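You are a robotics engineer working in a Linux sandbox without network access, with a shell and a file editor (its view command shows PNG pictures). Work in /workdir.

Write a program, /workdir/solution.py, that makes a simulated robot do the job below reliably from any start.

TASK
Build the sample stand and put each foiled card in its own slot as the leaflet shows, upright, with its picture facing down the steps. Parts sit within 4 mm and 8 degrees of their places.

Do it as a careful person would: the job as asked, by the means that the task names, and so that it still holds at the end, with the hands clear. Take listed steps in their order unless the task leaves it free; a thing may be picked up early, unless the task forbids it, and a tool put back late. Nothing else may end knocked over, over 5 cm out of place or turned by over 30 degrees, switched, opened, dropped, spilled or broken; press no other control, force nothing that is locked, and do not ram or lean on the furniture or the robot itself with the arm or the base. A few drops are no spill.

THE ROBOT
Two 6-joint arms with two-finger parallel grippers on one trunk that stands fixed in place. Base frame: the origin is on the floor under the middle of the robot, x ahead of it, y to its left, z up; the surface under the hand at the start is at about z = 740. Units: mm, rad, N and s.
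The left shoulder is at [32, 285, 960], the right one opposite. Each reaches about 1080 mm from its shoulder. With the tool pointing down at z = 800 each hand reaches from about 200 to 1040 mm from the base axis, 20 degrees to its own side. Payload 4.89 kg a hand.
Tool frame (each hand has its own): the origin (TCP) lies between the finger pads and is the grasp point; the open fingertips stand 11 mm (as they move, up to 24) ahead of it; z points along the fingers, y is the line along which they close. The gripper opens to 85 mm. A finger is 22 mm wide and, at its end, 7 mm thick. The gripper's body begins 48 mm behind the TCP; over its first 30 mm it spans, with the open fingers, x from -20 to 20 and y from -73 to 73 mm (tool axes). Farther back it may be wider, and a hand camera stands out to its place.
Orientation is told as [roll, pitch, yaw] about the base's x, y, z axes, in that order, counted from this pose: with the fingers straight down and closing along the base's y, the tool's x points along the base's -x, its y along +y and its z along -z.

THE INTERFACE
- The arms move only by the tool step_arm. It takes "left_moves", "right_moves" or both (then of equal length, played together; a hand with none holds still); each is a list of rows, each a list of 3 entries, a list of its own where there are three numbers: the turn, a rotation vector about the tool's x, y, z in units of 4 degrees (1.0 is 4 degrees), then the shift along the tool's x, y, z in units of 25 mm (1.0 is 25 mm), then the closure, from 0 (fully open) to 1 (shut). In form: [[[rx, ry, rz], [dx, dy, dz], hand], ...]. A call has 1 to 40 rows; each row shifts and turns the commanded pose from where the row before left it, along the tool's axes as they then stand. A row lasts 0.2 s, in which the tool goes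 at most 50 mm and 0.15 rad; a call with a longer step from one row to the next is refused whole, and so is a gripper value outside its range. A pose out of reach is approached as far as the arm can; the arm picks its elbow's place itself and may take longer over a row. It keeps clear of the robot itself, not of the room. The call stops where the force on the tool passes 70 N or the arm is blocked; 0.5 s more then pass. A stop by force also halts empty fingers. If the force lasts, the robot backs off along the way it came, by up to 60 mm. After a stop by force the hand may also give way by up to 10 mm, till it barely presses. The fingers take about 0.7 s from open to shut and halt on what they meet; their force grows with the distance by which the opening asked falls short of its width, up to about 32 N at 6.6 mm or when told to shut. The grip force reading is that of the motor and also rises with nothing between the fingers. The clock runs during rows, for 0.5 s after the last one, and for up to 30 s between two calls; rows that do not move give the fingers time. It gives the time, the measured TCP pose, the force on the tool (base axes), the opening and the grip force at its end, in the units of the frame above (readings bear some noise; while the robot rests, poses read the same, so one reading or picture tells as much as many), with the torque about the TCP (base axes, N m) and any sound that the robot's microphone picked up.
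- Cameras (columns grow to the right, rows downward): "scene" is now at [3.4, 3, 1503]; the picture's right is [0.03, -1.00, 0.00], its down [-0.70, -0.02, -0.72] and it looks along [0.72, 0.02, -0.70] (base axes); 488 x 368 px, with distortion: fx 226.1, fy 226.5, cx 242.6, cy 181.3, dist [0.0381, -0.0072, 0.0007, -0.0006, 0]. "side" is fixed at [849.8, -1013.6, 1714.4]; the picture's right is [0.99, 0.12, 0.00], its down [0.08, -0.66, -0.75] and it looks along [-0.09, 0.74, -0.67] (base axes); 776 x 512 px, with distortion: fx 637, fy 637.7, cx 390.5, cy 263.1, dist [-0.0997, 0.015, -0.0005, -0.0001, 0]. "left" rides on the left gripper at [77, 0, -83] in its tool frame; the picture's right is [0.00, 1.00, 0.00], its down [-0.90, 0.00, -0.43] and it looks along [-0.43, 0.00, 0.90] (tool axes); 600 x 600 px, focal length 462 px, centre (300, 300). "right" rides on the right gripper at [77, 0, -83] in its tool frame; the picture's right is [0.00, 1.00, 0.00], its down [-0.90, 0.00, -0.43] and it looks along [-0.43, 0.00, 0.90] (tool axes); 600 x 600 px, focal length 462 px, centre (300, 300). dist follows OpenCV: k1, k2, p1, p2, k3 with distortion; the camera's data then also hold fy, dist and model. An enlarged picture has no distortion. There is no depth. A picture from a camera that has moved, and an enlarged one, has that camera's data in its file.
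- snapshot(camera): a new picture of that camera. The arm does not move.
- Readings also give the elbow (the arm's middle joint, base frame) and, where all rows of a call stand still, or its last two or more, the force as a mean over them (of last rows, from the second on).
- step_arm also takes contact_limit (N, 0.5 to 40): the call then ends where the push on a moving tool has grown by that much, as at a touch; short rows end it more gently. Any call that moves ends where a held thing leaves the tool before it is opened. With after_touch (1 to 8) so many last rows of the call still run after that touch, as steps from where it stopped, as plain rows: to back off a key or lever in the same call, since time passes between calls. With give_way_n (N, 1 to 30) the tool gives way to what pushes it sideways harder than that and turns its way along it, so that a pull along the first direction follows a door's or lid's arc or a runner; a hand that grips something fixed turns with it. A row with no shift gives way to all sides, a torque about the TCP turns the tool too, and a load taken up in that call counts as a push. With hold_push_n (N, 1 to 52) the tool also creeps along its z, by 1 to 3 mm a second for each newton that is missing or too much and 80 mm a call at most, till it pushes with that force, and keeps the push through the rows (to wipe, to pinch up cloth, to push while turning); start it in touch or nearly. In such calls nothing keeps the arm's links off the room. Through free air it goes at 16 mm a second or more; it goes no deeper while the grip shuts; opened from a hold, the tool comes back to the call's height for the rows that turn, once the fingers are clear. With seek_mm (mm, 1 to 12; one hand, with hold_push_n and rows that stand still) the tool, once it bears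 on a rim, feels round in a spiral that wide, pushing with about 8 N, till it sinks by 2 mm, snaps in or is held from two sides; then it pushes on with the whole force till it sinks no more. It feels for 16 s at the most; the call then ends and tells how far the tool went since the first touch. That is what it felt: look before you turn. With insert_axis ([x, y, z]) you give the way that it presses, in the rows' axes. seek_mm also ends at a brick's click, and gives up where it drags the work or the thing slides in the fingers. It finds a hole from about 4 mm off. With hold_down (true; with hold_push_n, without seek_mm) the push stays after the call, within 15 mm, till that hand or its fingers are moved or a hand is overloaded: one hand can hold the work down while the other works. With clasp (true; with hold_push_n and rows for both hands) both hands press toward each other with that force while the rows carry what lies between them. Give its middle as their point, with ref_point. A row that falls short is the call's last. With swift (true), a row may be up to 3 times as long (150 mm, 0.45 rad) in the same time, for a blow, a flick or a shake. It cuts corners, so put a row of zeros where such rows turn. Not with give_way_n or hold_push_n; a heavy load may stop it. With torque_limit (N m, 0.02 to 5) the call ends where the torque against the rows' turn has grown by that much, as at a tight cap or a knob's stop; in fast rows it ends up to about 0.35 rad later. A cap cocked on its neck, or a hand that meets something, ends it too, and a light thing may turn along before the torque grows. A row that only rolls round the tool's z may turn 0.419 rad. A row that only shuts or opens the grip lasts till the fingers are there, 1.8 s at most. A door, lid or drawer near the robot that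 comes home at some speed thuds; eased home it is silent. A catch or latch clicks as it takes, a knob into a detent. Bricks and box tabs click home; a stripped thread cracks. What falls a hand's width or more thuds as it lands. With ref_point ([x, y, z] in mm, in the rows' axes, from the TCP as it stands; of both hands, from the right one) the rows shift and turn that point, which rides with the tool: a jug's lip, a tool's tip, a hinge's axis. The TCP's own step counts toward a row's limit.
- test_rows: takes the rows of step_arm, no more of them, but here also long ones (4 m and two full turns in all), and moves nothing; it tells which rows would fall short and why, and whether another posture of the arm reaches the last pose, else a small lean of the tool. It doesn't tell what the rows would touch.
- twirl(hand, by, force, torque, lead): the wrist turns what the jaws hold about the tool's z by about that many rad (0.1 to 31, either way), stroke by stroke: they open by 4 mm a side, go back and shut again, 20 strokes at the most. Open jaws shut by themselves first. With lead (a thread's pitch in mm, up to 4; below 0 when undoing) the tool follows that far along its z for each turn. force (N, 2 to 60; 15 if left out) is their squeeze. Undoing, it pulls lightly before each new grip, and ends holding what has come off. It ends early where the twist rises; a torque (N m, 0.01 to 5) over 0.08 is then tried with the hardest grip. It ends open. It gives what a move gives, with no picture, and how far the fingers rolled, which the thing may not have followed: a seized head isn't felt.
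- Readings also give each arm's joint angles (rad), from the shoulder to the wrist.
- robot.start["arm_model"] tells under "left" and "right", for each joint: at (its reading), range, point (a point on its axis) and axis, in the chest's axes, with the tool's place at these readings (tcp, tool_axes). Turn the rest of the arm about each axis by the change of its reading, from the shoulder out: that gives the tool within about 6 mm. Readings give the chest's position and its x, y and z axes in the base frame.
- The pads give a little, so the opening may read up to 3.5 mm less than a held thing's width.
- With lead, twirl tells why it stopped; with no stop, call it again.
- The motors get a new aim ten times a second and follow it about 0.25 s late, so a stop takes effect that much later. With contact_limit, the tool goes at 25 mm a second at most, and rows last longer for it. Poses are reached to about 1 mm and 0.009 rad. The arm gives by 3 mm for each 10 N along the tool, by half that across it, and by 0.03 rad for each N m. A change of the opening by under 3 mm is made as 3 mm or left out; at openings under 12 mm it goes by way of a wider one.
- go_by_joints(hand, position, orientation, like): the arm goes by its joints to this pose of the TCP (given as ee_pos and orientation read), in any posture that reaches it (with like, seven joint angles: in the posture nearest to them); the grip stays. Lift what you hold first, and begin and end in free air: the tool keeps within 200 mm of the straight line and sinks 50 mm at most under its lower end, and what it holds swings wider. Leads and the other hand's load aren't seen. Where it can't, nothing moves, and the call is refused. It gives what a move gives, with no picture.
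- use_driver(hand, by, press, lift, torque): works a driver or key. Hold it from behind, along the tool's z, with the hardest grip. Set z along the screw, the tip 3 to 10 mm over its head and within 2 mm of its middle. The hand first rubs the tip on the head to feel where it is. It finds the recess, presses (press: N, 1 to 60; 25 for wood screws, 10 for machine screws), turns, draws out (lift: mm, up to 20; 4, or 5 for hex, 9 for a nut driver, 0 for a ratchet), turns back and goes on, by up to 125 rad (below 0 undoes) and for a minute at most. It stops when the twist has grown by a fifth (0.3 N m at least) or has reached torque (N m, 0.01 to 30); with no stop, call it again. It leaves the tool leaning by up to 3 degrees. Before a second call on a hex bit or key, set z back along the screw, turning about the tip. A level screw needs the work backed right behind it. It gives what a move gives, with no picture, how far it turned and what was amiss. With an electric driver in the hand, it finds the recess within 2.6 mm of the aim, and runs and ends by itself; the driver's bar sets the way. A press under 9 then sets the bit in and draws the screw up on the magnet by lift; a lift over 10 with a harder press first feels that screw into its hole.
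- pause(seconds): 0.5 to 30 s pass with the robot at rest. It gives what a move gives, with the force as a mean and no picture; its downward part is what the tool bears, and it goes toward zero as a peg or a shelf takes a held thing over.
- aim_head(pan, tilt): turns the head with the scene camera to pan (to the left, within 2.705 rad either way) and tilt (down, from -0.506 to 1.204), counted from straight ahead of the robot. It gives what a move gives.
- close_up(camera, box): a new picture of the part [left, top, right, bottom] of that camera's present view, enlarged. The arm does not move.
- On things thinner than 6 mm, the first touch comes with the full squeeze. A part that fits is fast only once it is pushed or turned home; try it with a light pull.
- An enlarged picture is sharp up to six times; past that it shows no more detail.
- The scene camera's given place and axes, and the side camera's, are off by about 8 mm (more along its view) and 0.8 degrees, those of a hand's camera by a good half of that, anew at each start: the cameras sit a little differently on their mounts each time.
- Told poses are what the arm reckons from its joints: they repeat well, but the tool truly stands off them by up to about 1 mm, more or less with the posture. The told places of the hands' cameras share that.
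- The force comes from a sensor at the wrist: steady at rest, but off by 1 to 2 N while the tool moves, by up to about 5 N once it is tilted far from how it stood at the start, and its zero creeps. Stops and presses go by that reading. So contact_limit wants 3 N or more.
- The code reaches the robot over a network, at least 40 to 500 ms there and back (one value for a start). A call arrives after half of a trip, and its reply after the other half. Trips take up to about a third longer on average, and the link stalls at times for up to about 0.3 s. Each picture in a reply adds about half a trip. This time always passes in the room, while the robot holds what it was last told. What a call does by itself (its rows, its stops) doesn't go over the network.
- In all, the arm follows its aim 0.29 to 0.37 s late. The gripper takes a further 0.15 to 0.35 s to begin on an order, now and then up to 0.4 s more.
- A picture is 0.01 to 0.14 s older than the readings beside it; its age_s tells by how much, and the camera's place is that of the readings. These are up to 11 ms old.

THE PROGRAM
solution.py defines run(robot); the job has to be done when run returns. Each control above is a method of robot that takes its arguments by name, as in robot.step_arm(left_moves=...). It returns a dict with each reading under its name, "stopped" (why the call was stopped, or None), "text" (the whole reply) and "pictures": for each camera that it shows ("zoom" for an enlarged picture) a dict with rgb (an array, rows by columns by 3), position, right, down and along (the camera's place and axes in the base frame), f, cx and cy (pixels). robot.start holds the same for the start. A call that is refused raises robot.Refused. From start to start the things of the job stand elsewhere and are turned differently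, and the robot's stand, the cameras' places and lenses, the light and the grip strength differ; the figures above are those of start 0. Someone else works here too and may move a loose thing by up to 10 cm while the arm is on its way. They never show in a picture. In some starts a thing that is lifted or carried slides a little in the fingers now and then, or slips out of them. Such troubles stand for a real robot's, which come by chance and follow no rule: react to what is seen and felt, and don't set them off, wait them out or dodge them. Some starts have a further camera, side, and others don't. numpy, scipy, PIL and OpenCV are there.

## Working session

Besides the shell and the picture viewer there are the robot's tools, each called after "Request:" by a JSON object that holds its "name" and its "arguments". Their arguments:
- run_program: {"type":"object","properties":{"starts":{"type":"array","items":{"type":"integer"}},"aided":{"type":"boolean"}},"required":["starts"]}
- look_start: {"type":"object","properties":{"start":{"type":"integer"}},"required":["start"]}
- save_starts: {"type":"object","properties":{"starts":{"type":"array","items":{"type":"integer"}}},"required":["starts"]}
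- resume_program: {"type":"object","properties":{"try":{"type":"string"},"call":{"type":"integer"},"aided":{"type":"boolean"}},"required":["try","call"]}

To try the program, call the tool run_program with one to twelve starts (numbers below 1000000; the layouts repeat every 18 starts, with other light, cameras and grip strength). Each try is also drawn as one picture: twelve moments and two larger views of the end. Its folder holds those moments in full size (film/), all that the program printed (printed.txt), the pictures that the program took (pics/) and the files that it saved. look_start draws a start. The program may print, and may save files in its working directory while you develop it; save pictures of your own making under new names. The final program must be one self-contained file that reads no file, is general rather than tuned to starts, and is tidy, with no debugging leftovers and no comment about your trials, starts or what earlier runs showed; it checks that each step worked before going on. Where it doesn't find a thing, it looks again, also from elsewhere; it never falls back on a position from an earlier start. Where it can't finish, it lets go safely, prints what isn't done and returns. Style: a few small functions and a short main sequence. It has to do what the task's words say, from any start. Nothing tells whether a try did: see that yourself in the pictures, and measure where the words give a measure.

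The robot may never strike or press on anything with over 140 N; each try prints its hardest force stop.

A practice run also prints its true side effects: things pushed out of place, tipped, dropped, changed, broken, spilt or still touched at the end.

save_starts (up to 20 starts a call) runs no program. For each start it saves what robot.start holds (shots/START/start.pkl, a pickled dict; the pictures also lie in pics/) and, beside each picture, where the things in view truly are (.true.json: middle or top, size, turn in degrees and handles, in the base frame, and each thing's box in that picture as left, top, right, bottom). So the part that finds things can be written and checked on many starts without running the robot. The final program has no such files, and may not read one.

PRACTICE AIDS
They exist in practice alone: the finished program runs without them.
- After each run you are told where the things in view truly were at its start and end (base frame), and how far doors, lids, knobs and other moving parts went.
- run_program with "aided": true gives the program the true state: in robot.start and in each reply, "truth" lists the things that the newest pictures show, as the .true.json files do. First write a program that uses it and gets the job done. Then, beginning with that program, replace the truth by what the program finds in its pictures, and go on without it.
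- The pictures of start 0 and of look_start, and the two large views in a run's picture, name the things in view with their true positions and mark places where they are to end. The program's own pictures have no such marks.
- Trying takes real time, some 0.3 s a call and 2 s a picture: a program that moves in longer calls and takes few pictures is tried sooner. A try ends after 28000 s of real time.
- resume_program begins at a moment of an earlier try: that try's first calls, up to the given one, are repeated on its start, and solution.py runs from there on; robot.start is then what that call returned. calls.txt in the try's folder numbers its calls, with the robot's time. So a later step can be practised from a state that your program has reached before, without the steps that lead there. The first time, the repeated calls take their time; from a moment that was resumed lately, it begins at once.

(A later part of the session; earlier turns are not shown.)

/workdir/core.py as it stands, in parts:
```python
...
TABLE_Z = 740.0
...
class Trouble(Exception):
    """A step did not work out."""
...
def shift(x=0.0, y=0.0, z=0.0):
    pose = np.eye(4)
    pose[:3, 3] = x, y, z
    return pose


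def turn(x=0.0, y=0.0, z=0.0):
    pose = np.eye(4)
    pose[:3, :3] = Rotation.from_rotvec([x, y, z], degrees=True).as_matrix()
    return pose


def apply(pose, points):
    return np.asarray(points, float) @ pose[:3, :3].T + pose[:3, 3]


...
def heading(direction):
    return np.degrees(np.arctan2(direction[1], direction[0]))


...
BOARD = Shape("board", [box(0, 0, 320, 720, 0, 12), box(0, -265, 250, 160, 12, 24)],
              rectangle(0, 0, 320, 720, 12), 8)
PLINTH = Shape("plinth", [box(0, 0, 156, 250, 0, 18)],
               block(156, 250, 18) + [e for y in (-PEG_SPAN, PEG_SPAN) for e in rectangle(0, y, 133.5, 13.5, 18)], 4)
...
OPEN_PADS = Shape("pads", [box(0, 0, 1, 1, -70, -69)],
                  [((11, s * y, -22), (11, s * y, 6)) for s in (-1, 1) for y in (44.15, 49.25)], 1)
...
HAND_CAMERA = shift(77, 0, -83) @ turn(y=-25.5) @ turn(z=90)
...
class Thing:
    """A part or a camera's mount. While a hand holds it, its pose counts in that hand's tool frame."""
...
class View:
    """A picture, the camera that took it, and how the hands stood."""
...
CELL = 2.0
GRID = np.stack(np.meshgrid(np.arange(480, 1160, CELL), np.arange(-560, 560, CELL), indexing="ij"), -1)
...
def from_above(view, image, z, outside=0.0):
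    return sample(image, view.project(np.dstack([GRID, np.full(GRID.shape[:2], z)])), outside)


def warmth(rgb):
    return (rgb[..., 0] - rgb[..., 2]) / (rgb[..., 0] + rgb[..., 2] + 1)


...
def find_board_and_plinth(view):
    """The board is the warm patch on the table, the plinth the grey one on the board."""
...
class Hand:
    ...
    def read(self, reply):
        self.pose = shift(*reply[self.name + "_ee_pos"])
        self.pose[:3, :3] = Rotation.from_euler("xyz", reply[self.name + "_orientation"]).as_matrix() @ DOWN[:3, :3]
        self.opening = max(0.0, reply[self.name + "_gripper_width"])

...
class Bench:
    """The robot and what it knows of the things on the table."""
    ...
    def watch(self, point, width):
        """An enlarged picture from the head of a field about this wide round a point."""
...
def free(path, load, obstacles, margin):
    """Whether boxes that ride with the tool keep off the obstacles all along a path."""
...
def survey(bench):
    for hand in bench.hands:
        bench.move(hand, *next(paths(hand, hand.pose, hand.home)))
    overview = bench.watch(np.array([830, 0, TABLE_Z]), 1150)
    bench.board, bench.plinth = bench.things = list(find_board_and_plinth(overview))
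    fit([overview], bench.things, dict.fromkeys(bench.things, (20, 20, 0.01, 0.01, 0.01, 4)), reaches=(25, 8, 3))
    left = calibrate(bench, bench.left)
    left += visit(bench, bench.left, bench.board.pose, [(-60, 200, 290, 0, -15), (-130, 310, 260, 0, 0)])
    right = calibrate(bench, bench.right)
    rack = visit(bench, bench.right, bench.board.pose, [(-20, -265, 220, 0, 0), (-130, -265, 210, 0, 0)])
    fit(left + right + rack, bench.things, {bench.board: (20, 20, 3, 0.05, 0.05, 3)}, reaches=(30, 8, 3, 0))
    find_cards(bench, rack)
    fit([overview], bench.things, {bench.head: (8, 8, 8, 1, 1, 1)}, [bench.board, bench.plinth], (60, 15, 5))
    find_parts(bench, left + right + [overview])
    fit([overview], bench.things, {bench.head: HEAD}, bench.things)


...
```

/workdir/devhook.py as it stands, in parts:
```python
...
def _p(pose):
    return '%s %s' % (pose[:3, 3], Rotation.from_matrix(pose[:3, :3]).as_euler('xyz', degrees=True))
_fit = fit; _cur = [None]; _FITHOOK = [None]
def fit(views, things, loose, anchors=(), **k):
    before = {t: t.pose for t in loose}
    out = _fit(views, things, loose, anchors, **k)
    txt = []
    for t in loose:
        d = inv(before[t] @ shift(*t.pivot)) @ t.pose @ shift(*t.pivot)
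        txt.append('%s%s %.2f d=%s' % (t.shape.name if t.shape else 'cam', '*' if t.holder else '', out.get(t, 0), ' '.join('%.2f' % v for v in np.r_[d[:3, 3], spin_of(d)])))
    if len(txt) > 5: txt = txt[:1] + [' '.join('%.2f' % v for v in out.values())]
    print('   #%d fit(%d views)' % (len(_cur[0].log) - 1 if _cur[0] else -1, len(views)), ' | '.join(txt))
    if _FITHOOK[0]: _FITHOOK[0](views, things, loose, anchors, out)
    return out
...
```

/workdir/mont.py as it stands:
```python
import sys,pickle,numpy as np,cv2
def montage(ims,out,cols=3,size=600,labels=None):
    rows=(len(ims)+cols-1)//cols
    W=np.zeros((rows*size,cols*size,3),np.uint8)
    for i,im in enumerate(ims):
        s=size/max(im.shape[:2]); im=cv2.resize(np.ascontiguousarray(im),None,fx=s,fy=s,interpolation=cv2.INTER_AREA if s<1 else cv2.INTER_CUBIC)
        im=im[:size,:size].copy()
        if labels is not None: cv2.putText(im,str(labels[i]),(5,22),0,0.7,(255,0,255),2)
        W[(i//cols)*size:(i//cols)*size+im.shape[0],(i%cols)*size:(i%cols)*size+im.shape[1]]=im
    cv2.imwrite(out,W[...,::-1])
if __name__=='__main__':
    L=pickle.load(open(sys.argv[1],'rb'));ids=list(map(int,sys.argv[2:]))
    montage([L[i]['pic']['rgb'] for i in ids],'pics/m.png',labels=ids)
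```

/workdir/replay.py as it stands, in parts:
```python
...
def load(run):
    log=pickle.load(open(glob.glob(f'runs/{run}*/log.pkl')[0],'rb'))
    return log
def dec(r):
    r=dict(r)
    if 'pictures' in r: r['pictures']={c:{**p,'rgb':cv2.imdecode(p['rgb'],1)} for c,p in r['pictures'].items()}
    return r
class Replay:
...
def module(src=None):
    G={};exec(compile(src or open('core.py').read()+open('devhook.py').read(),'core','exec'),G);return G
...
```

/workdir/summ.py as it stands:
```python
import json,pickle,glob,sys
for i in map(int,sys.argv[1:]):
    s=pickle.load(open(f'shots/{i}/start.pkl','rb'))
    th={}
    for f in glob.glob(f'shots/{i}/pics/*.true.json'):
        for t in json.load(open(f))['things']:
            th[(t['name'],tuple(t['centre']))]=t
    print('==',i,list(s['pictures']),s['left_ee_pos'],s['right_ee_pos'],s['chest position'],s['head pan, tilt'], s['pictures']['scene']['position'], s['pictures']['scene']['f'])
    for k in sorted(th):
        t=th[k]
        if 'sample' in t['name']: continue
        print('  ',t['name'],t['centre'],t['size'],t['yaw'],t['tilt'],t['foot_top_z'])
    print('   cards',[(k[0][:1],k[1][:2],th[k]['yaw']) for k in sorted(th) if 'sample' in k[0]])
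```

```bash
cd /workdir && sed -n 325,432p core.py
```

```text
    return sample(image, view.project(np.dstack([GRID, np.full(GRID.shape[:2], z)])), outside)


def warmth(rgb):
    return (rgb[..., 0] - rgb[..., 2]) / (rgb[..., 0] + rgb[..., 2] + 1)


def largest_patch(mask, shape, z):
    """The pose of a slab of that shape laid over the mask's largest patch, and that patch's hull."""
    contours = cv2.findContours(mask.astype(np.uint8), cv2.RETR_EXTERNAL, cv2.CHAIN_APPROX_SIMPLE)[0]
    hull = cv2.convexHull(max(contours, key=cv2.contourArea)) if contours else np.zeros((3, 2), np.int32)
    corners = cv2.boxPoints(cv2.minAreaRect(hull))[:, ::-1] * CELL + GRID[0, 0]
    short, long = sorted((corners[1] - corners[0], corners[2] - corners[1]), key=norm)
    if abs(norm(long) / shape.size[1] - 1) > 0.2 or abs(norm(short) / shape.size[0] - 1) > 0.35:
        raise Trouble(f"the {shape.name} is not in sight")
    pose = shift(*corners.mean(0), z) @ turn(z=heading(long) % 180 - 90)
    return Thing(shape, pose), cv2.fillConvexPoly(np.zeros(mask.shape, np.uint8), hull, 1) > 0


def find_board_and_plinth(view):
    """The board is the warm patch on the table, the plinth the grey one on the board."""
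    rgb = cv2.GaussianBlur(from_above(view, view.rgb, TABLE_Z + 20), (0, 0), 1.5)
    warm, green = warmth(rgb), rgb[..., 1]
    grey = np.median(warm[green > 60])
    wood = ((warm > grey + 0.14) & (green > 50)).astype(np.uint8)
    wood = cv2.morphologyEx(wood, cv2.MORPH_OPEN, np.ones((4, 4)))
    board, inside = largest_patch(cv2.morphologyEx(wood, cv2.MORPH_CLOSE, np.ones((15, 15))), BOARD, TABLE_Z)
    pale = inside & (warm < grey + 0.06) & (green > 0.55 * np.median(green[wood > 0]))
    pale = cv2.morphologyEx(pale.astype(np.uint8), cv2.MORPH_OPEN, np.ones((20, 20)))
    return board, largest_patch(pale, PLINTH, TABLE_Z + 12)[0]


def dark_wood(view):
    """1 where a picture shows the dark wood of cheeks and rails, 0 where not, 2 where a hand is in the way."""
    rgb = cv2.GaussianBlur(view.rgb, (0, 0), 0.8)
    green, warm = rgb[..., 1], warmth(rgb)
    bright = np.percentile(green, 70)
    dark = np.clip((0.68 - green / bright) / 0.16, 0, 1)
    dark *= (warm > np.median(warm[green > bright]) - 0.3) & (warm > -0.08)
    dark = cv2.morphologyEx(dark.astype(np.float32), cv2.MORPH_CLOSE, np.ones((3, 3)))
    rows, columns = np.mgrid[2:rgb.shape[0]:4, 2:rgb.shape[1]:4]
    rays = np.c_[(np.c_[columns.ravel(), rows.ravel()] - view.centre) / view.focal, np.ones(rows.size)]
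    covered = hidden(apply(view.camera, 1500 * rays), view.camera[:3, 3], view.blockers([])).reshape(rows.shape)
    dark[cv2.resize(covered.astype(np.float32), dark.shape[::-1]) > 0] = 2
    return dark


def carve(views, known):
    """A grid of cells in layers: near 1 where all views that see a cell show dark wood that no known thing explains."""
    masks = [dark_wood(view) for view in views]
    cells = np.array([np.min([from_above(v, m, z, 2.0) for v, m in zip(views, masks)], 0) for z in LAYERS])
    cells[cells > 1] = 0
    index = np.nonzero(cells)
    points = np.c_[GRID[index[1:]], LAYERS[index[0]]]
    for thing in known:
        cells[tuple(i[within(thing.shape, apply(inv(thing.world()), points), 3)] for i in index)] = 0
    return cells


def within(shape, points, margin):
    low, high = shape.boxes[:, 0] - margin, shape.boxes[:, 1] + margin
    return ((points[:, None] > low) & (points[:, None] < high)).all(2).any(1)


def ground(places, supports):
    """The height of the table or of what lies flat on it, at each of these places."""
    heights = np.full(len(places), TABLE_Z)
    for centre, axes, half in zip(*solids([(t.pose, t.shape.boxes) for t in supports])):
        over = (abs((places - centre[:2]) @ axes[:2, :2].T) < half[:2]).all(1)
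        heights[over] = np.maximum(heights[over], centre[2] + half[2])
    return heights


def proposals(cells, shape, supports, rest=np.eye(4)):
    """Poses, best first, at which a shape that rests this way fills the carved cells and leaves a free rim."""
    cloud = np.random.default_rng(0).uniform(-0.5, 0.5, (6000, 3)) * (shape.size + 30) + (0, 0, shape.size[2] / 2)
    corners = apply(rest, shape.boxes.reshape(-1, 3))
    rest = shift(*-(corners.max(0) + corners.min(0))[:2] / 2, -corners[:, 2].min()) @ rest
    cloud = cloud[apply(rest, cloud)[:, 2] > 3]
    inner = cloud[within(shape, cloud, -2)][:60]
    outer = cloud[within(shape, cloud, 15) & ~within(shape, cloud, 6)][:90]
    probes = apply(rest, np.vstack([inner, outer]))
    weights = np.r_[np.full(len(inner), 1 / len(inner)), np.full(len(outer), -1 / len(outer))]
    places = GRID[::2, ::2][cells[1:7].max(0)[::2, ::2] > 0.6]
    places = np.c_[places, ground(places, supports)]
    yaws, scores = np.arange(0, 360, 4), []
    for yaw in yaws:
        index = (places[:, None] + apply(turn(z=yaw), probes) - (*GRID[0, 0], LAYERS[0])) / (CELL, CELL, 6)
        i, j, k = np.clip(np.rint(index).astype(int), 0, np.array(cells.shape)[[1, 2, 0]] - 1).transpose(2, 0, 1)
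        scores.append(cells[k, i, j] @ weights)
    scores = np.array(scores)
    while scores.size and scores.max() > 0.35:
        turned, at = np.unravel_index(scores.argmax(), scores.shape)
        yield shift(*places[at]) @ turn(z=yaws[turned]) @ rest
        offset = apply(inv(shift(*places[at]) @ turn(z=yaws[turned])), places)
        scores[:, (abs(offset[:, 0]) < 50) & (abs(offset[:, 1]) < 14)] = 0


def card_face(views, card, things):
    """The upper part of a card's face at 1 mm a pixel, from the view that shows the most of it."""
    x, z = np.meshgrid(np.arange(22, -23, -1), np.arange(70, 29, -1))
    points = apply(card.pose, np.stack([x, np.full(x.shape, 1.2), z], -1))

    def shown(view):
        pixels = view.project(points)
        seen = ~hidden(points.reshape(-1, 3), view.camera[:3, 3], view.blockers(things)) & view.contains(pixels).ravel()
        return seen.mean() ** 6 * cv2.contourArea(pixels[[0, 0, -1, -1], [0, -1, -1, 0]].astype(np.float32))
```

View /workdir/start0/pics/000_scene.png

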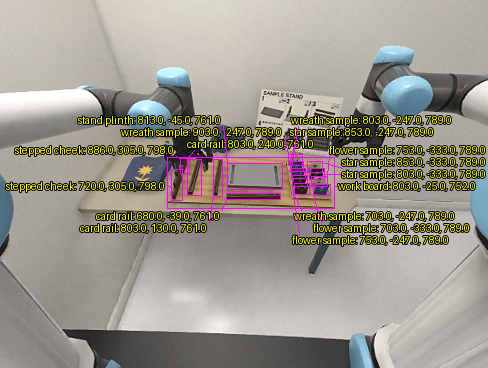

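View /workdir/start0/pics/000_side.png

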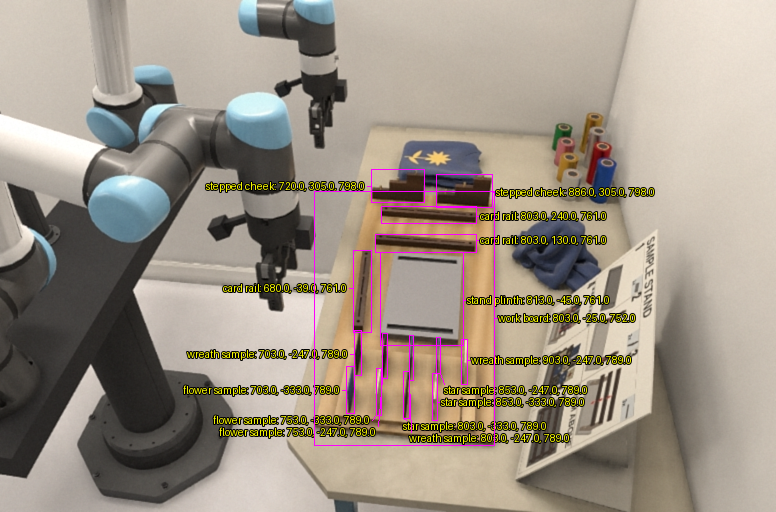

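```bash
cd /workdir && sed -n 312,326p core.py && sed -i 's/^def fit(views, things, loose, anchors=(), \*\*k):/def fit(views, things, loose, anchors=(), *a, **k):/; s/out = _fit(views, things, loose, anchors, \*\*k)/out = _fit(views, things, loose, anchors, *a, **k)/' devhook.py && cat runs/004_start0/calls.txt | cut -c1-150 && time python3 replay.py 004_start0 24
```

```text
    for view, thing, match in matches:
        hits[thing] += (abs(edge_terms(view, thing, match, loose)[0]) < 1).sum()
    return {t: hits[t] / max(30, sum(len(sight[view][t]) for view in views)) for t in matched}


# ---------------------------------------------------------------- finding things

CELL = 2.0
GRID = np.stack(np.meshgrid(np.arange(480, 1160, CELL), np.arange(-560, 560, CELL), indexing="ij"), -1)
LAYERS = TABLE_Z + np.arange(3, 126, 6.0)


def from_above(view, image, z, outside=0.0):
    return sample(image, view.project(np.dstack([GRID, np.full(GRID.shape[:2], z)])), outside)

1 3.3 s step_arm
2 5.5 s step_arm
3 5.7 s close_up
4 10.4 s step_arm
5 10.6 s snapshot
6 14.6 s step_arm
7 14.8 s snapshot
8 19.0 s step_arm
9 19.1 s snapshot
10 23.8 s step_arm
11 24.0 s snapshot
12 26.5 s step_arm
13 26.7 s snapshot
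14 29.9 s step_arm
15 33.9 s step_arm
16 34.1 s snapshot
17 38.3 s step_arm
18 38.5 s snapshot
19 42.6 s step_arm
20 42.8 s snapshot
21 47.2 s step_arm
22 47.4 s snapshot
23 49.8 s step_arm
24 50.0 s snapshot
   #3 fit(1 views) board 0.53 d=8.22 -9.69 0.00 0.00 0.00 0.35 | plinth 1.00 d=-11.41 -1.81 -0.00 0.00 0.00 -0.38
   #9 fit(3 views) cam 0.00 d=0.31 1.50 -1.51 0.36 0.03 0.31 | plinth 0.94 d=3.65 -17.97 2.12 -0.00 0.00 -0.01
   #9 fit(3 views) cam 0.00 d=-0.39 0.44 1.24 0.16 0.07 -0.17 | plinth 0.92 d=0.31 0.13 -1.48 0.01 0.00 0.19
   #20 fit(3 views) cam 0.00 d=-0.64 1.53 3.45 0.02 -0.09 -0.35 | plinth 0.90 d=-0.62 0.27 -2.62 0.00 0.00 0.56
   #20 fit(3 views) cam 0.00 d=-0.83 -0.22 1.61 0.06 0.12 0.23 | plinth 0.89 d=0.23 -0.14 -1.74 -0.00 0.01 -0.24
   #24 fit(10 views) board 0.27 d=-6.00 -2.45 0.54 0.01 0.01 -0.33
   #24 fit(2 views) card 0.17 d=-2.14 -0.78 0.04 0.09 0.04 0.15 | 0.17 0.38 0.37 0.43 0.12 0.25 0.39 0.48 0.30 0.10
   #24 fit(1 views) cam 0.00 d=15.42 0.37 -38.51 0.72 -0.39 2.84
   #24 fit(9 views) cheek 0.71 d=11.43 0.89 -0.07 0.06 -0.01 2.61
   #24 fit(9 views) cheek 0.57 d=-11.73 6.37 0.11 -0.01 -0.01 -3.43
   #24 fit(9 views) cheek 0.67 d=0.27 2.91 -1.07 -0.34 -3.01 -3.34
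   #24 fit(9 views) cheek 0.54 d=6.47 3.75 -2.69 4.36 -0.69 1.13
   #24 fit(9 views) rail 0.77 d=2.12 -2.57 0.01 0.00 0.00 -2.33
   #24 fit(9 views) rail 0.59 d=0.12 -2.59 0.00 0.00 0.00 -0.17
   #24 fit(9 views) rail 0.53 d=0.43 1.75 -0.67 -2.38 -0.91 -0.83
   #24 fit(9 views) rail 0.46 d=-1.10 0.13 -0.67 -1.77 -0.33 -0.86
   #24 fit(9 views) rail 0.63 d=-1.79 -6.85 -0.01 0.00 0.00 -0.60
   #24 fit(9 views) rail 0.54 d=-2.16 1.56 1.24 12.07 -0.86 -3.00
   #24 fit(9 views) rail 0.50 d=-2.67 -4.21 0.12 0.98 -0.53 -1.07
   #24 fit(9 views) rail 0.60 d=7.63 1.65 0.04 -0.00 0.01 0.14
   #24 fit(9 views) rail 0.83 d=1.05 1.16 0.75 -3.99 0.32 -0.31
   #24 fit(1 views) cam 0.00 d=1.37 -0.24 -0.32 0.02 -0.08 0.10
SURVEY mount left [-0.08  1.93 -0.27] [0.51 0.1  0.14]
SURVEY mount right [-1.48  1.32  5.05] [ 0.08  0.04 -0.12]
SURVEY head [ 16.8    0.2  -38.83] [ 0.72 -0.49  2.94]
SURVEY board None [840.97 -24.57 736.82] [ 0.01  0.03 -0.2 ]
SURVEY plinth None [813.05 -44.54 748.28] [0.   0.01 0.11]
SURVEY card ('cream', 'wreath') [ 890.81 -247.42  748.74] [ 0.15 -0.01 90.11]
SURVEY card ('cream', 'flower') [ 840.91 -331.3   748.71] [-0.03 -0.07 90.33]
SURVEY cheek None [1081.19 -472.17  739.93] [  0.06  -0.01 158.61]
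SURVEY cheek None [1135.09 -330.97  745.99] [ 19.72  -1.69 163.84]
SURVEY rail None [1153.54 -482.95  740.01] [  0.     0.   -14.33]
SURVEY rail None [1151.94 -466.6   740.  ] [ 0.    0.   -4.17]
SURVEY rail None [1153.32 -424.23  747.1 ] [ 16.01   0.4  -48.2 ]
real	0m15.845s
user	0m22.320s
sys	0m1.213s
```

```bash
cd /workdir && cat > show.py <<'EOF'
"""show.py RUN n n n : raw pictures of these calls"""
import sys
from replay import *
log=load(sys.argv[1]);ids=list(map(int,sys.argv[2:]))
if not ids: ids=[i for i,l in enumerate(log) if i and 'pictures' in l[2] and l[2]['pictures']]
ims=[list(dec(log[i][2])['pictures'].values())[0]['rgb'] for i in ids]
c=min(len(ims),4 if len(ims)>6 else 3 if len(ims)>4 else 2)
montage(ims,'pics/m.png',c,{1:1000,2:900,3:660,4:500}[c],ids)
EOF
python3 show.py 004_start0
```

```text
(no output)
```

View /workdir/pics/m.png

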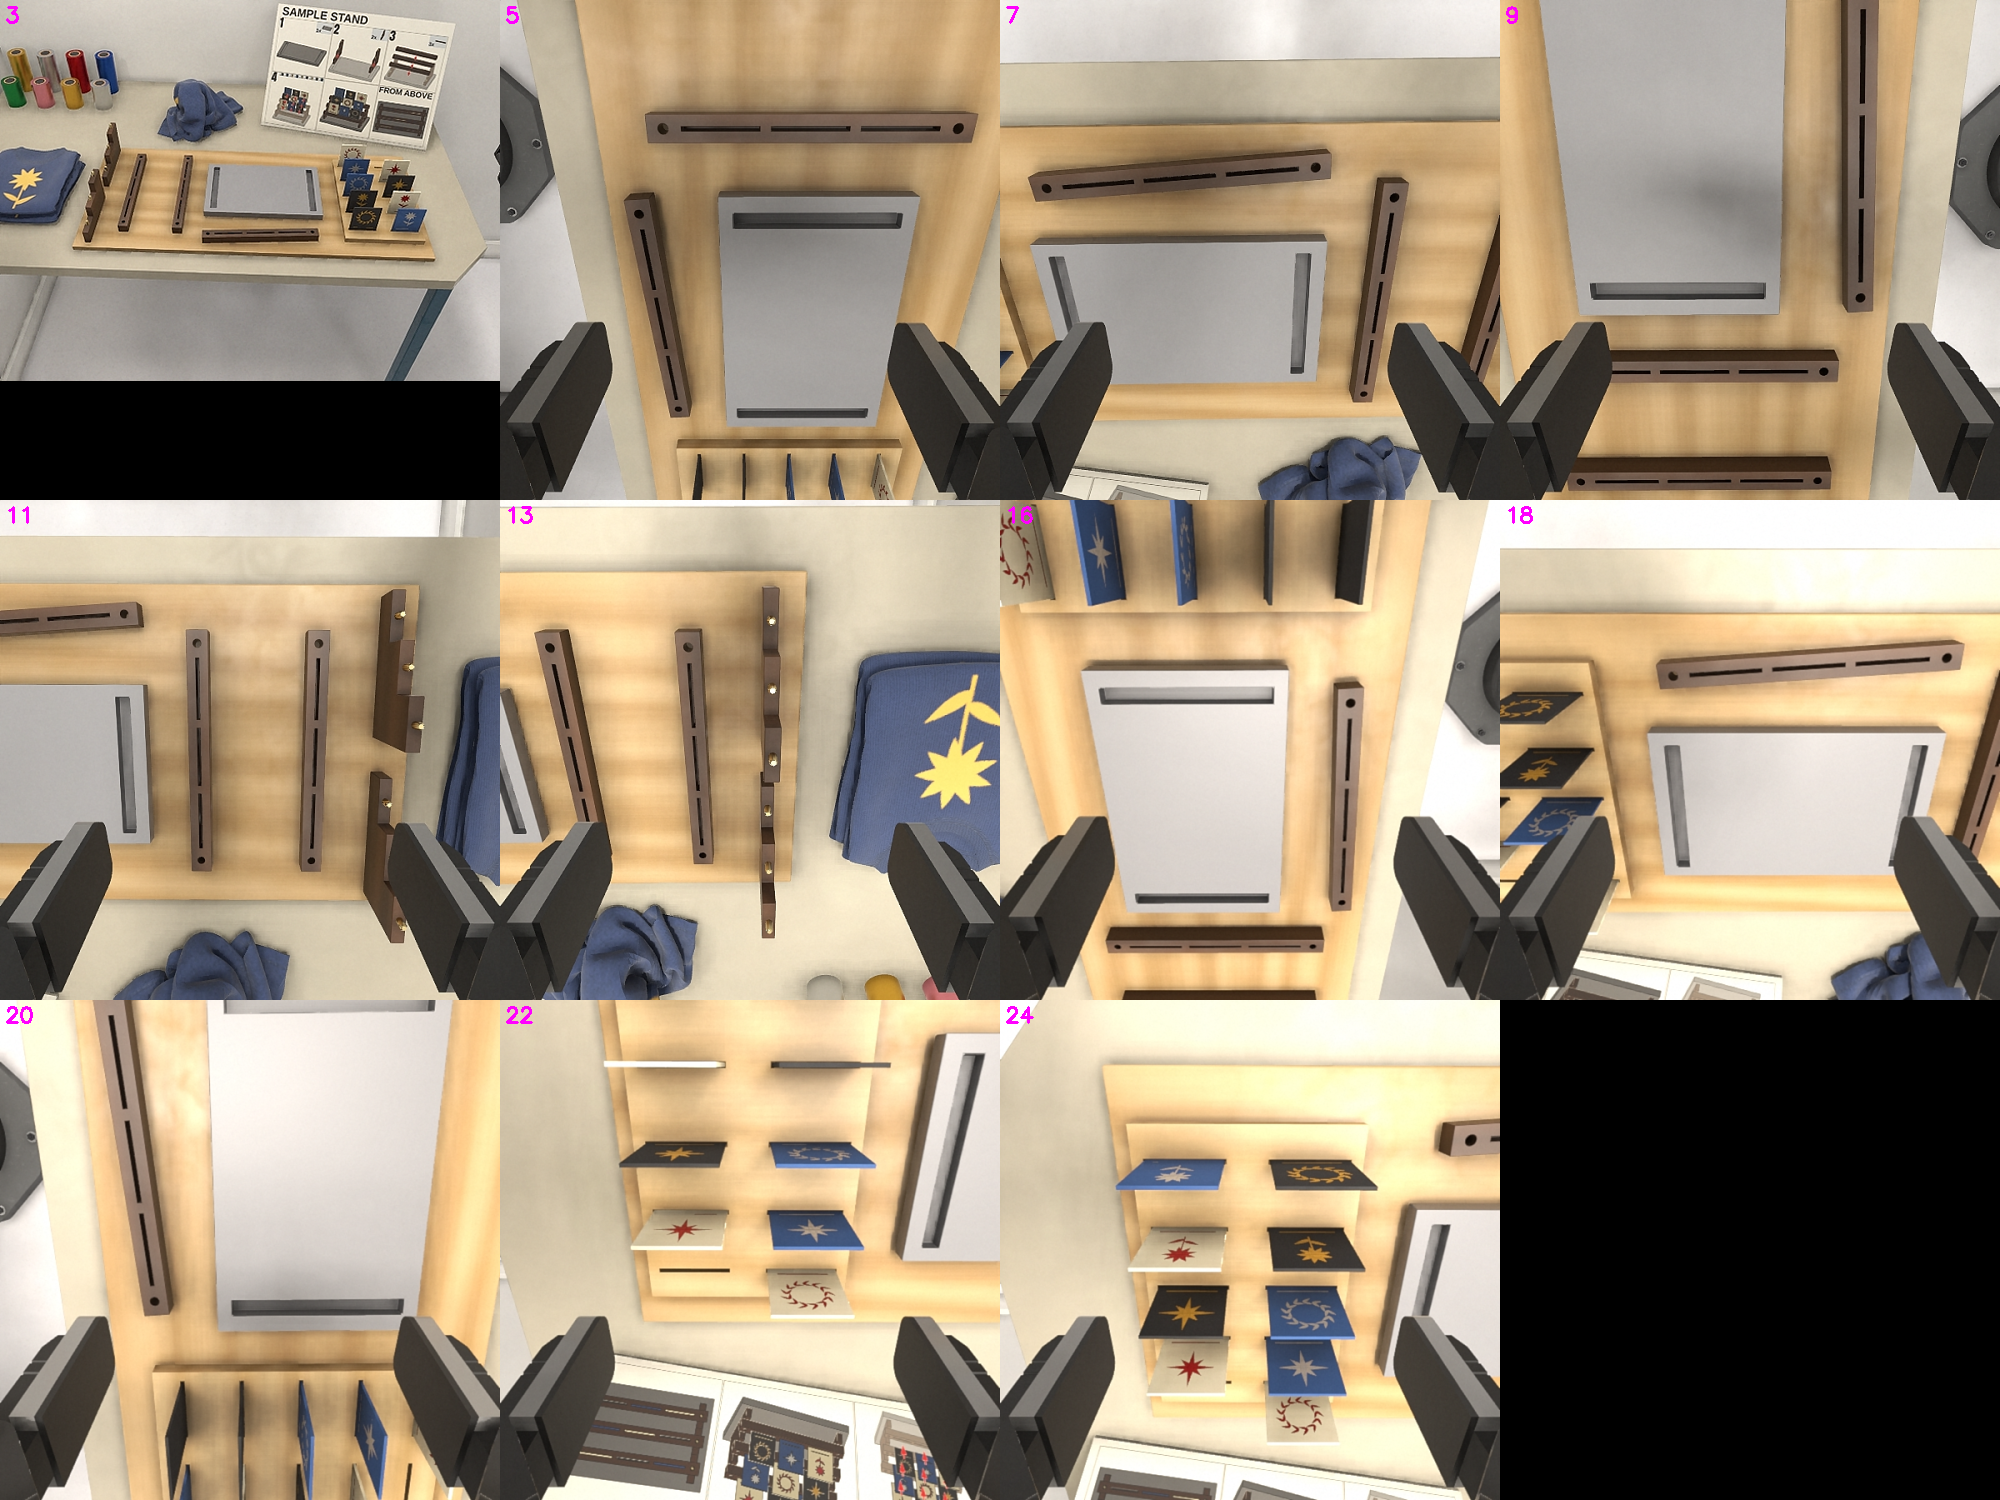

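```bash
cd /workdir && cat > t1.py <<'EOF'
from replay import *
G=module();globals().update(G)
ims=[]
for run in ('004_start0','004_start8','004_start14'):
    log=load(run);rb=Replay(log);b=Bench(rb)
    rb.log=log[:3]
    for h in b.hands:h.read(log[2][2])
    v=b.watch(np.array([830,0,TABLE_Z]),1150)
    rgb=cv2.GaussianBlur(from_above(v,v.rgb,TABLE_Z+20),(0,0),1.5)
    warm,green=warmth(rgb),rgb[...,1]
    grey=np.median(warm[green>60])
    wood=((warm>grey+.14)&(green>50)).astype(np.uint8)
    bo,pl=find_board_and_plinth(v)
    print(bo.pose[:3,3],pl.pose[:3,3])
    ims+= [rgb.astype(np.uint8)[::-1,::-1],np.dstack([wood*255]*3)[::-1,::-1]]
montage(ims,'pics/m.png',2,700)
EOF
python3 t1.py
```

```text
[835.6    5.13 740.  ] [821. -25. 752.]
[800.53 -19.29 740.  ] [815. -45. 752.]
[863. -33. 740.] [880. -57. 752.]
```

View /workdir/pics/m.png

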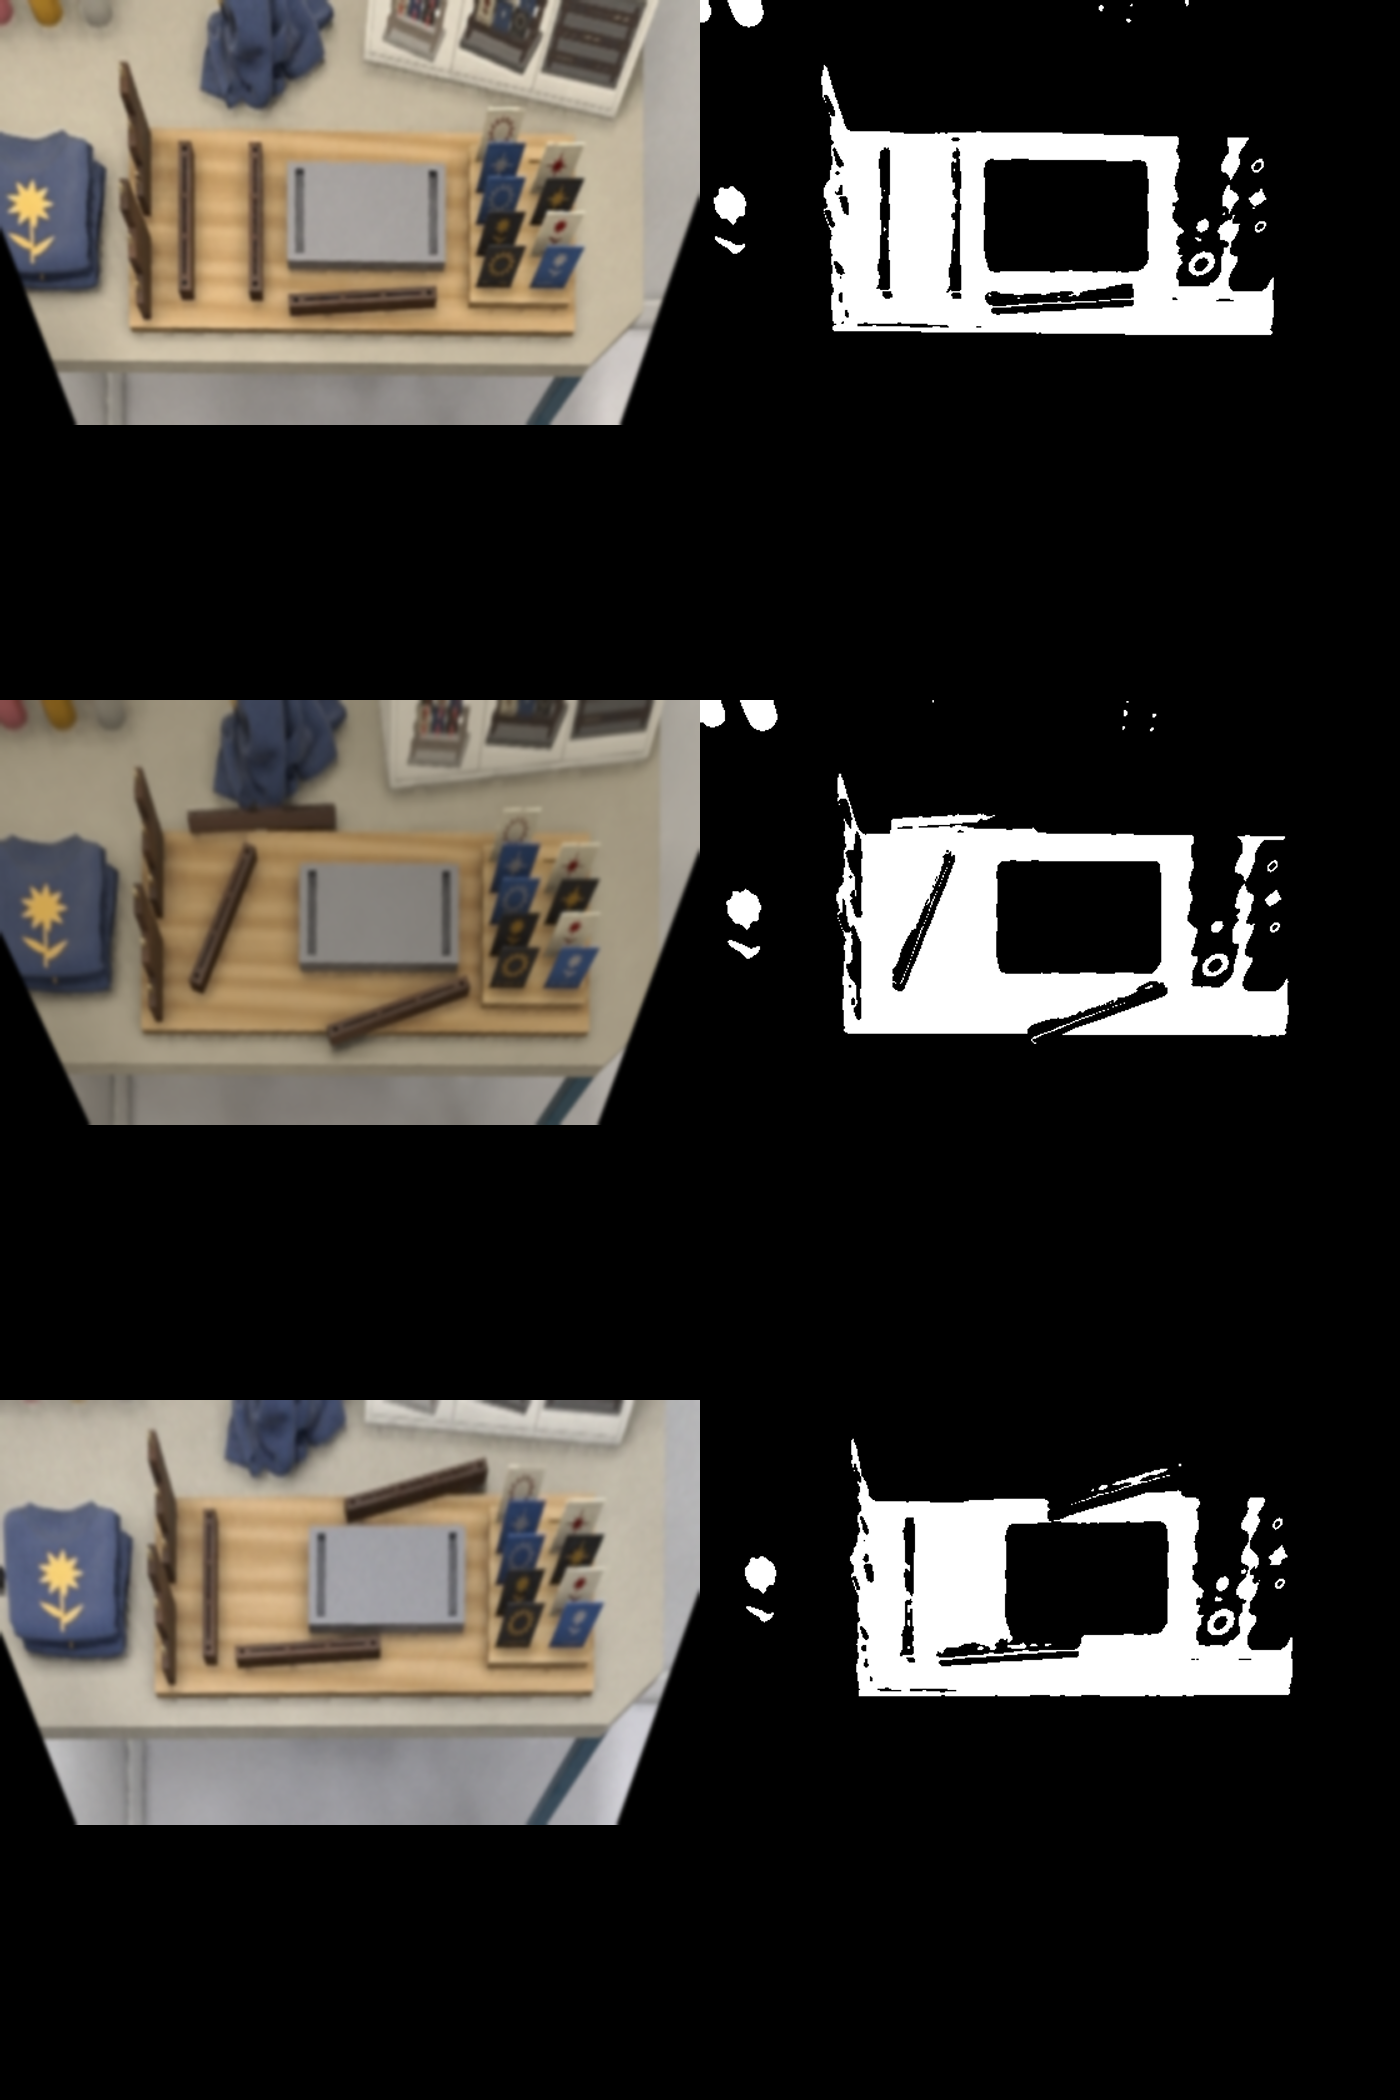

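```bash
cd /workdir && python3 - <<'EOF'
import re
s=open('core.py').read()
a=s.index('def largest_patch');b=s.index('def dark_wood')
s=s[:a]+'''def slab(mask, shape, z):
    """A slab of that shape, laid where the mask best fills its rim and leaves its surroundings free."""
    size, found = mask.shape[::-1], []
    for yaw in np.arange(-45, 45, 1.5):
        warp = cv2.getRotationMatrix2D((size[0] / 2, size[1] / 2), yaw, 1)
        turned = cv2.warpAffine(mask.astype(np.float32), warp, size, flags=cv2.WARP_INVERSE_MAP)
        inner, edge, outer = (cv2.boxFilter(turned, -1, np.rint((shape.size[1::-1] + rim) / CELL).astype(int) | 1,
                                            normalize=False) for rim in (-40, 0, 40))
        _, score, _, at = cv2.minMaxLoc((2 * edge - inner - outer) * CELL ** 2 / (40 * shape.size[:2].sum()))
        found.append((score, yaw, (warp @ (*at, 1))[::-1] * CELL + GRID[0, 0]))
    score, yaw, place = max(found, key=lambda each: each[0])
    if score < 0.3:
        raise Trouble(f"the {shape.name} is not in sight")
    return Thing(shape, shift(*place, z) @ turn(z=yaw))


def find_board_and_plinth(view):
    """The board is the warm patch on the table, the plinth the grey one on the board."""
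    rgb = cv2.GaussianBlur(from_above(view, view.rgb, TABLE_Z + 20), (0, 0), 1.5)
    warm, green = warmth(rgb), rgb[..., 1]
    grey = np.median(warm[green > 60])
    wood = (warm > grey + 0.14) & (green > 50)
    pale = (warm < grey + 0.06) & (green > 0.55 * np.median(green[wood]))
    return [slab(wood, BOARD, TABLE_Z), slab(pale, PLINTH, TABLE_Z + 12)]


'''+s[b:]
s=s.replace("bench.board, bench.plinth = bench.things = list(find_board_and_plinth(overview))","bench.board, bench.plinth = bench.things = find_board_and_plinth(overview)")
open('core.py','w').write(s)
EOF
cat > t2.py <<'EOF'
from replay import *
import json,time
G=module();globals().update(G)
G['_cur'][0]=None
for i in range(18):
    st=pickle.load(open(f'shots/{i}/start.pkl','rb'))
    th={t['name']:t for f in glob.glob(f'shots/{i}/pics/*.true.json') for t in json.load(open(f))['things']}
    class R: start=st
    b=Bench(R);sc=st['pictures']['scene']
    cam=shift(*sc['position']);cam[:3,:3]=np.c_[sc['right'],sc['down'],sc['along']]
    v=View(sc,cam,b.head,b.hands);t0=time.time()
    try:
        bo,pl=find_board_and_plinth(v)
        print(i,(bo.pose[:2,3]-th['work board']['centre'][:2]).round(0),heading(bo.pose[:2,0]).round(1),(pl.pose[:2,3]-th['stand plinth']['centre'][:2]).round(0),heading(pl.pose[:2,0]).round(1),round(time.time()-t0,2))
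    except Trouble as e: print(i,e)
# rotation sign check
m=np.zeros(GRID.shape[:2],bool);P=shift(800,30)@turn(z=12)
l=apply(inv(P),np.dstack([GRID,np.zeros(GRID.shape[:2])]));m=(abs(l[...,0])<160)&(abs(l[...,1])<360)
print(_p(slab(m,BOARD,740).pose))
EOF
python3 t2.py
```

```text
0 [-21. -13.] 0.0 [ 3. 17.] 0.0 0.28
1 [-19. -33.] 0.0 [-5.  5.] 0.0 0.31Traceback (most recent call last):
  File "/workdir/t2.py", line 14, in <module>
    print(i,(bo.pose[:2,3]-th['work board']['centre'][:2]).round(0),heading(bo.pose[:2,0]).round(1),(pl.pose[:2,3]-th['stand plinth']['centre'][:2]).round(0),heading(pl.pose[:2,0]).round(1),round(time.time()-t0,2))
                           ~~^^^^^^^^^^^^^^
KeyError: 'work board'
```

```bash
cd /workdir && cat > t3.py <<'EOF'
from replay import *
import json
G=module();globals().update(G)
G['_cur'][0]=None
fit=G['_fit']
for run,i in (('004_start0',0),('004_start8',8),('004_start14',14)):
    log=load(run)
    th={t['name']:t for f in glob.glob(f'shots/{i}/pics/*.true.json') for t in json.load(open(f))['things']}
    rb=Replay(log);b=Bench(rb)
    views={h:[] for h in b.hands}
    for n,(name,k,r) in enumerate(log):
        if name=='step_arm':
            for h in b.hands:h.read(r)
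        if name=='snapshot':
            h=b.left if k['camera']=='left' else b.right
            views[h].append(View(dec(r)['pictures'][h.name],h.pose,h.mount,b.hands))
    for h in b.hands:
        pl=Thing(PLINTH,shift(*th['stand plinth']['centre'][:2],752))
        v=views[h][:3]
        for free in (0,1):
            sh=fit(v,[pl],{h.mount:(6,6,6,1,1,1),pl:(3,3,3 if free else .01,.02,.02,1)},reaches=(15,6,3,1.5,0,0))
            pads=Thing(OPEN_PADS,np.eye(4),h)
            s2=fit(v,[pl,pads],{pads:(3,3,.01,.01,.01,.01)},reaches=(3,1.5,0,0))
            print(run,h.name,free,'mount',_p(inv(HAND_CAMERA)@h.mount.pose),'plinth',pl.pose[:3,3]-(*th['stand plinth']['centre'][:2],752),round(sh[pl],2),'pads',pads.pose[:3,3],round(s2[pads],2),h.opening)
EOF
python3 t3.py
```

```text
004_start0 left 0 mount [0.34 0.86 0.35] [0.39 0.02 0.35] plinth [0.12 0.05 0.  ] 0.92 pads [ 0.55  0.06 -0.  ] 1.0 85.2
004_start0 left 1 mount [ 0.51  1.47 -1.29] [ 0.37 -0.01  0.47] plinth [-0.08  0.02  1.83] 0.94 pads [ 0.68  0.06 -0.  ] 0.96 85.2
004_start0 right 0 mount [-0.65  2.26  1.62] [ 0.02 -0.09 -0.42] plinth [-0.28  0.54 -0.  ] 0.9 pads [0.56 0.89 0.  ] 0.99 85.2
004_start0 right 1 mount [-0.86  1.58  3.39] [ 0.02 -0.05 -0.49] plinth [-0.32  0.73 -1.93] 0.9 pads [0.43 0.83 0.  ] 0.99 85.2
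004_start8 left 0 mount [ 2.52 -2.44  1.31] [ 0.49  0.58 -0.53] plinth [0.29 0.16 0.  ] 0.91 pads [ 0.45 -0.82 -0.  ] 0.98 85.3
004_start8 left 1 mount [ 2.37 -2.11  0.29] [ 0.48  0.61 -0.65] plinth [0.38 0.36 1.11] 0.91 pads [ 0.56 -0.79 -0.  ] 0.98 85.3
004_start8 right 0 mount [-2.36  4.79  4.21] [ 0.26  0.23 -0.23] plinth [-0.19 -0.09  0.  ] 0.9 pads [0.26 0.14 0.  ] 0.99 85.3
004_start8 right 1 mount [-2.58  5.67  1.36] [ 0.21  0.27 -0.38] plinth [-0.43 -0.15  3.2 ] 0.92 pads [0.65 0.13 0.  ] 0.93 85.3Traceback (most recent call last):
  File "/workdir/t3.py", line 18, in <module>
    pl=Thing(PLINTH,shift(*th['stand plinth']['centre'][:2],752))
                           ~~^^^^^^^^^^^^^^^^
KeyError: 'stand plinth'
```

```bash
cd /workdir && python3 summ.py 2 14 | cut -c1-220; ls shots/2 shots/2/pics; python3 - <<'EOF'
import json
d=json.load(open('/workdir/shots/0/pics/000_scene.true.json'));print({k:(v if k!='things' else v[:2]) for k,v in d.items()})
EOF
```

```text
== 2 ['scene', 'right', 'left', 'side'] [697.4, 263.2, 1026.4] [606.9, -327.9, 1034.1] [0.0, -0.1, 960.0] [0.01, 0.723] [5.8000e+00 9.0000e-01 1.5072e+03] 204.2
   card rail [804.0, 183.0, 761.0] [234.0, 20.0, 18.0] -2.0 0 [752.0, 770.0]
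   card rail [853.0, 130.0, 761.0] [234.0, 20.0, 18.0] 0.0 0 [752.0, 770.0]
   card rail [853.0, 240.0, 761.0] [234.0, 20.0, 18.0] 0.0 0 [752.0, 770.0]
   folded blue t-shirt [873.0, 466.0, 750.0] [189.0, 229.0, 21.0] -91.0 0 [738.0, 762.0]
   folded blue t-shirt [874.0, 475.0, 771.0] [189.0, 229.0, 21.0] -89.0 0 [761.0, 782.0]
   stepped cheek [770.0, 305.0, 798.0] [12.0, 132.0, 93.0] -90.0 0 [752.0, 845.0]
   stepped cheek [936.0, 305.0, 798.0] [12.0, 132.0, 93.0] -90.0 0 [752.0, 845.0]
   cards [('f', (753.0, -333.0), -90.0), ('f', (803.0, -333.0), -90.0), ('f', (803.0, -247.0), -90.0), ('s', (853.0, -333.0), -90.0), ('s', (903.0, -333.0), -90.0), ('s', (903.0, -247.0), -90.0), ('w', (753.0, -247.0), -
== 14 ['scene', 'right', 'left', 'side'] [549.8, 109.0, 1078.7] [571.0, -365.9, 1002.4] [0.1, -0.2, 960.0] [0.031, 0.742] [   4.8    2.9 1505.5] 201.8
   card rail [748.0, 81.0, 761.0] [234.0, 20.0, 18.0] 93.0 0 [752.0, 770.0]
   card rail [853.0, 240.0, 761.0] [234.0, 20.0, 18.0] 0.0 0 [752.0, 770.0]
   card rail [1007.0, -91.0, 761.0] [234.0, 20.0, 18.0] 106.0 0 [752.0, 770.0]
   stepped cheek [770.0, 305.0, 798.0] [12.0, 132.0, 93.0] -90.0 0 [752.0, 845.0]
   stepped cheek [936.0, 305.0, 798.0] [12.0, 132.0, 93.0] -90.0 0 [752.0, 845.0]
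   cards [('f', (753.0, -333.0), -90.0), ('f', (803.0, -333.0), -90.0), ('f', (803.0, -247.0), -90.0), ('s', (853.0, -333.0), -90.0), ('s', (903.0, -333.0), -90.0), ('s', (903.0, -247.0), -90.0), ('w', (753.0, -247.0), -
shots/2:
pics
start.pkl

shots/2/pics:
000_left.json
000_left.png
000_left.true.json
000_right.json
000_right.png
000_right.true.json
000_scene.json
000_scene.png
000_scene.true.json
000_side.json
000_side.png
000_side.true.json
{'time_s': 0.0, 'things': [{'name': 'stepped cheek', 'centre': [720.0, 305.0, 798.0], 'size': [12.0, 132.0, 93.0], 'yaw': -90.0, 'tilt': 0, 'foot_top_z': [752.0, 845.0], 'box': [171, 169, 182, 200]}, {'name': 'stepped cheek', 'centre': [886.0, 305.0, 798.0], 'size': [12.0, 132.0, 93.0], 'yaw': -90.0, 'tilt': 0, 'foot_top_z': [752.0, 845.0], 'box': [180, 158, 189, 173]}]}
```

Request:
{"name": "save_starts", "arguments": {"starts": [1000,1001,1002,1003,1004,1005,1006,1007]}}

```text
shots/1000: start.pkl, pics/000_scene.true.json, pics/000_right.true.json, pics/000_left.true.json, pics/000_side.true.json
shots/1001: start.pkl, pics/000_scene.true.json, pics/000_right.true.json, pics/000_left.true.json, pics/000_side.true.json
shots/1002: start.pkl, pics/000_scene.true.json, pics/000_right.true.json, pics/000_left.true.json, pics/000_side.true.json
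shots/1003: start.pkl, pics/000_scene.true.json, pics/000_right.true.json, pics/000_left.true.json, pics/000_side.true.json
shots/1004: start.pkl, pics/000_scene.true.json, pics/000_right.true.json, pics/000_left.true.json, pics/000_side.true.json
shots/1005: start.pkl, pics/000_scene.true.json, pics/000_right.true.json, pics/000_left.true.json, pics/000_side.true.json
shots/1006: start.pkl, pics/000_scene.true.json, pics/000_right.true.json, pics/000_left.true.json, pics/000_side.true.json
shots/1007: start.pkl, pics/000_scene.true.json, pics/000_right.true.json, pics/000_left.true.json, pics/000_side.true.json
```

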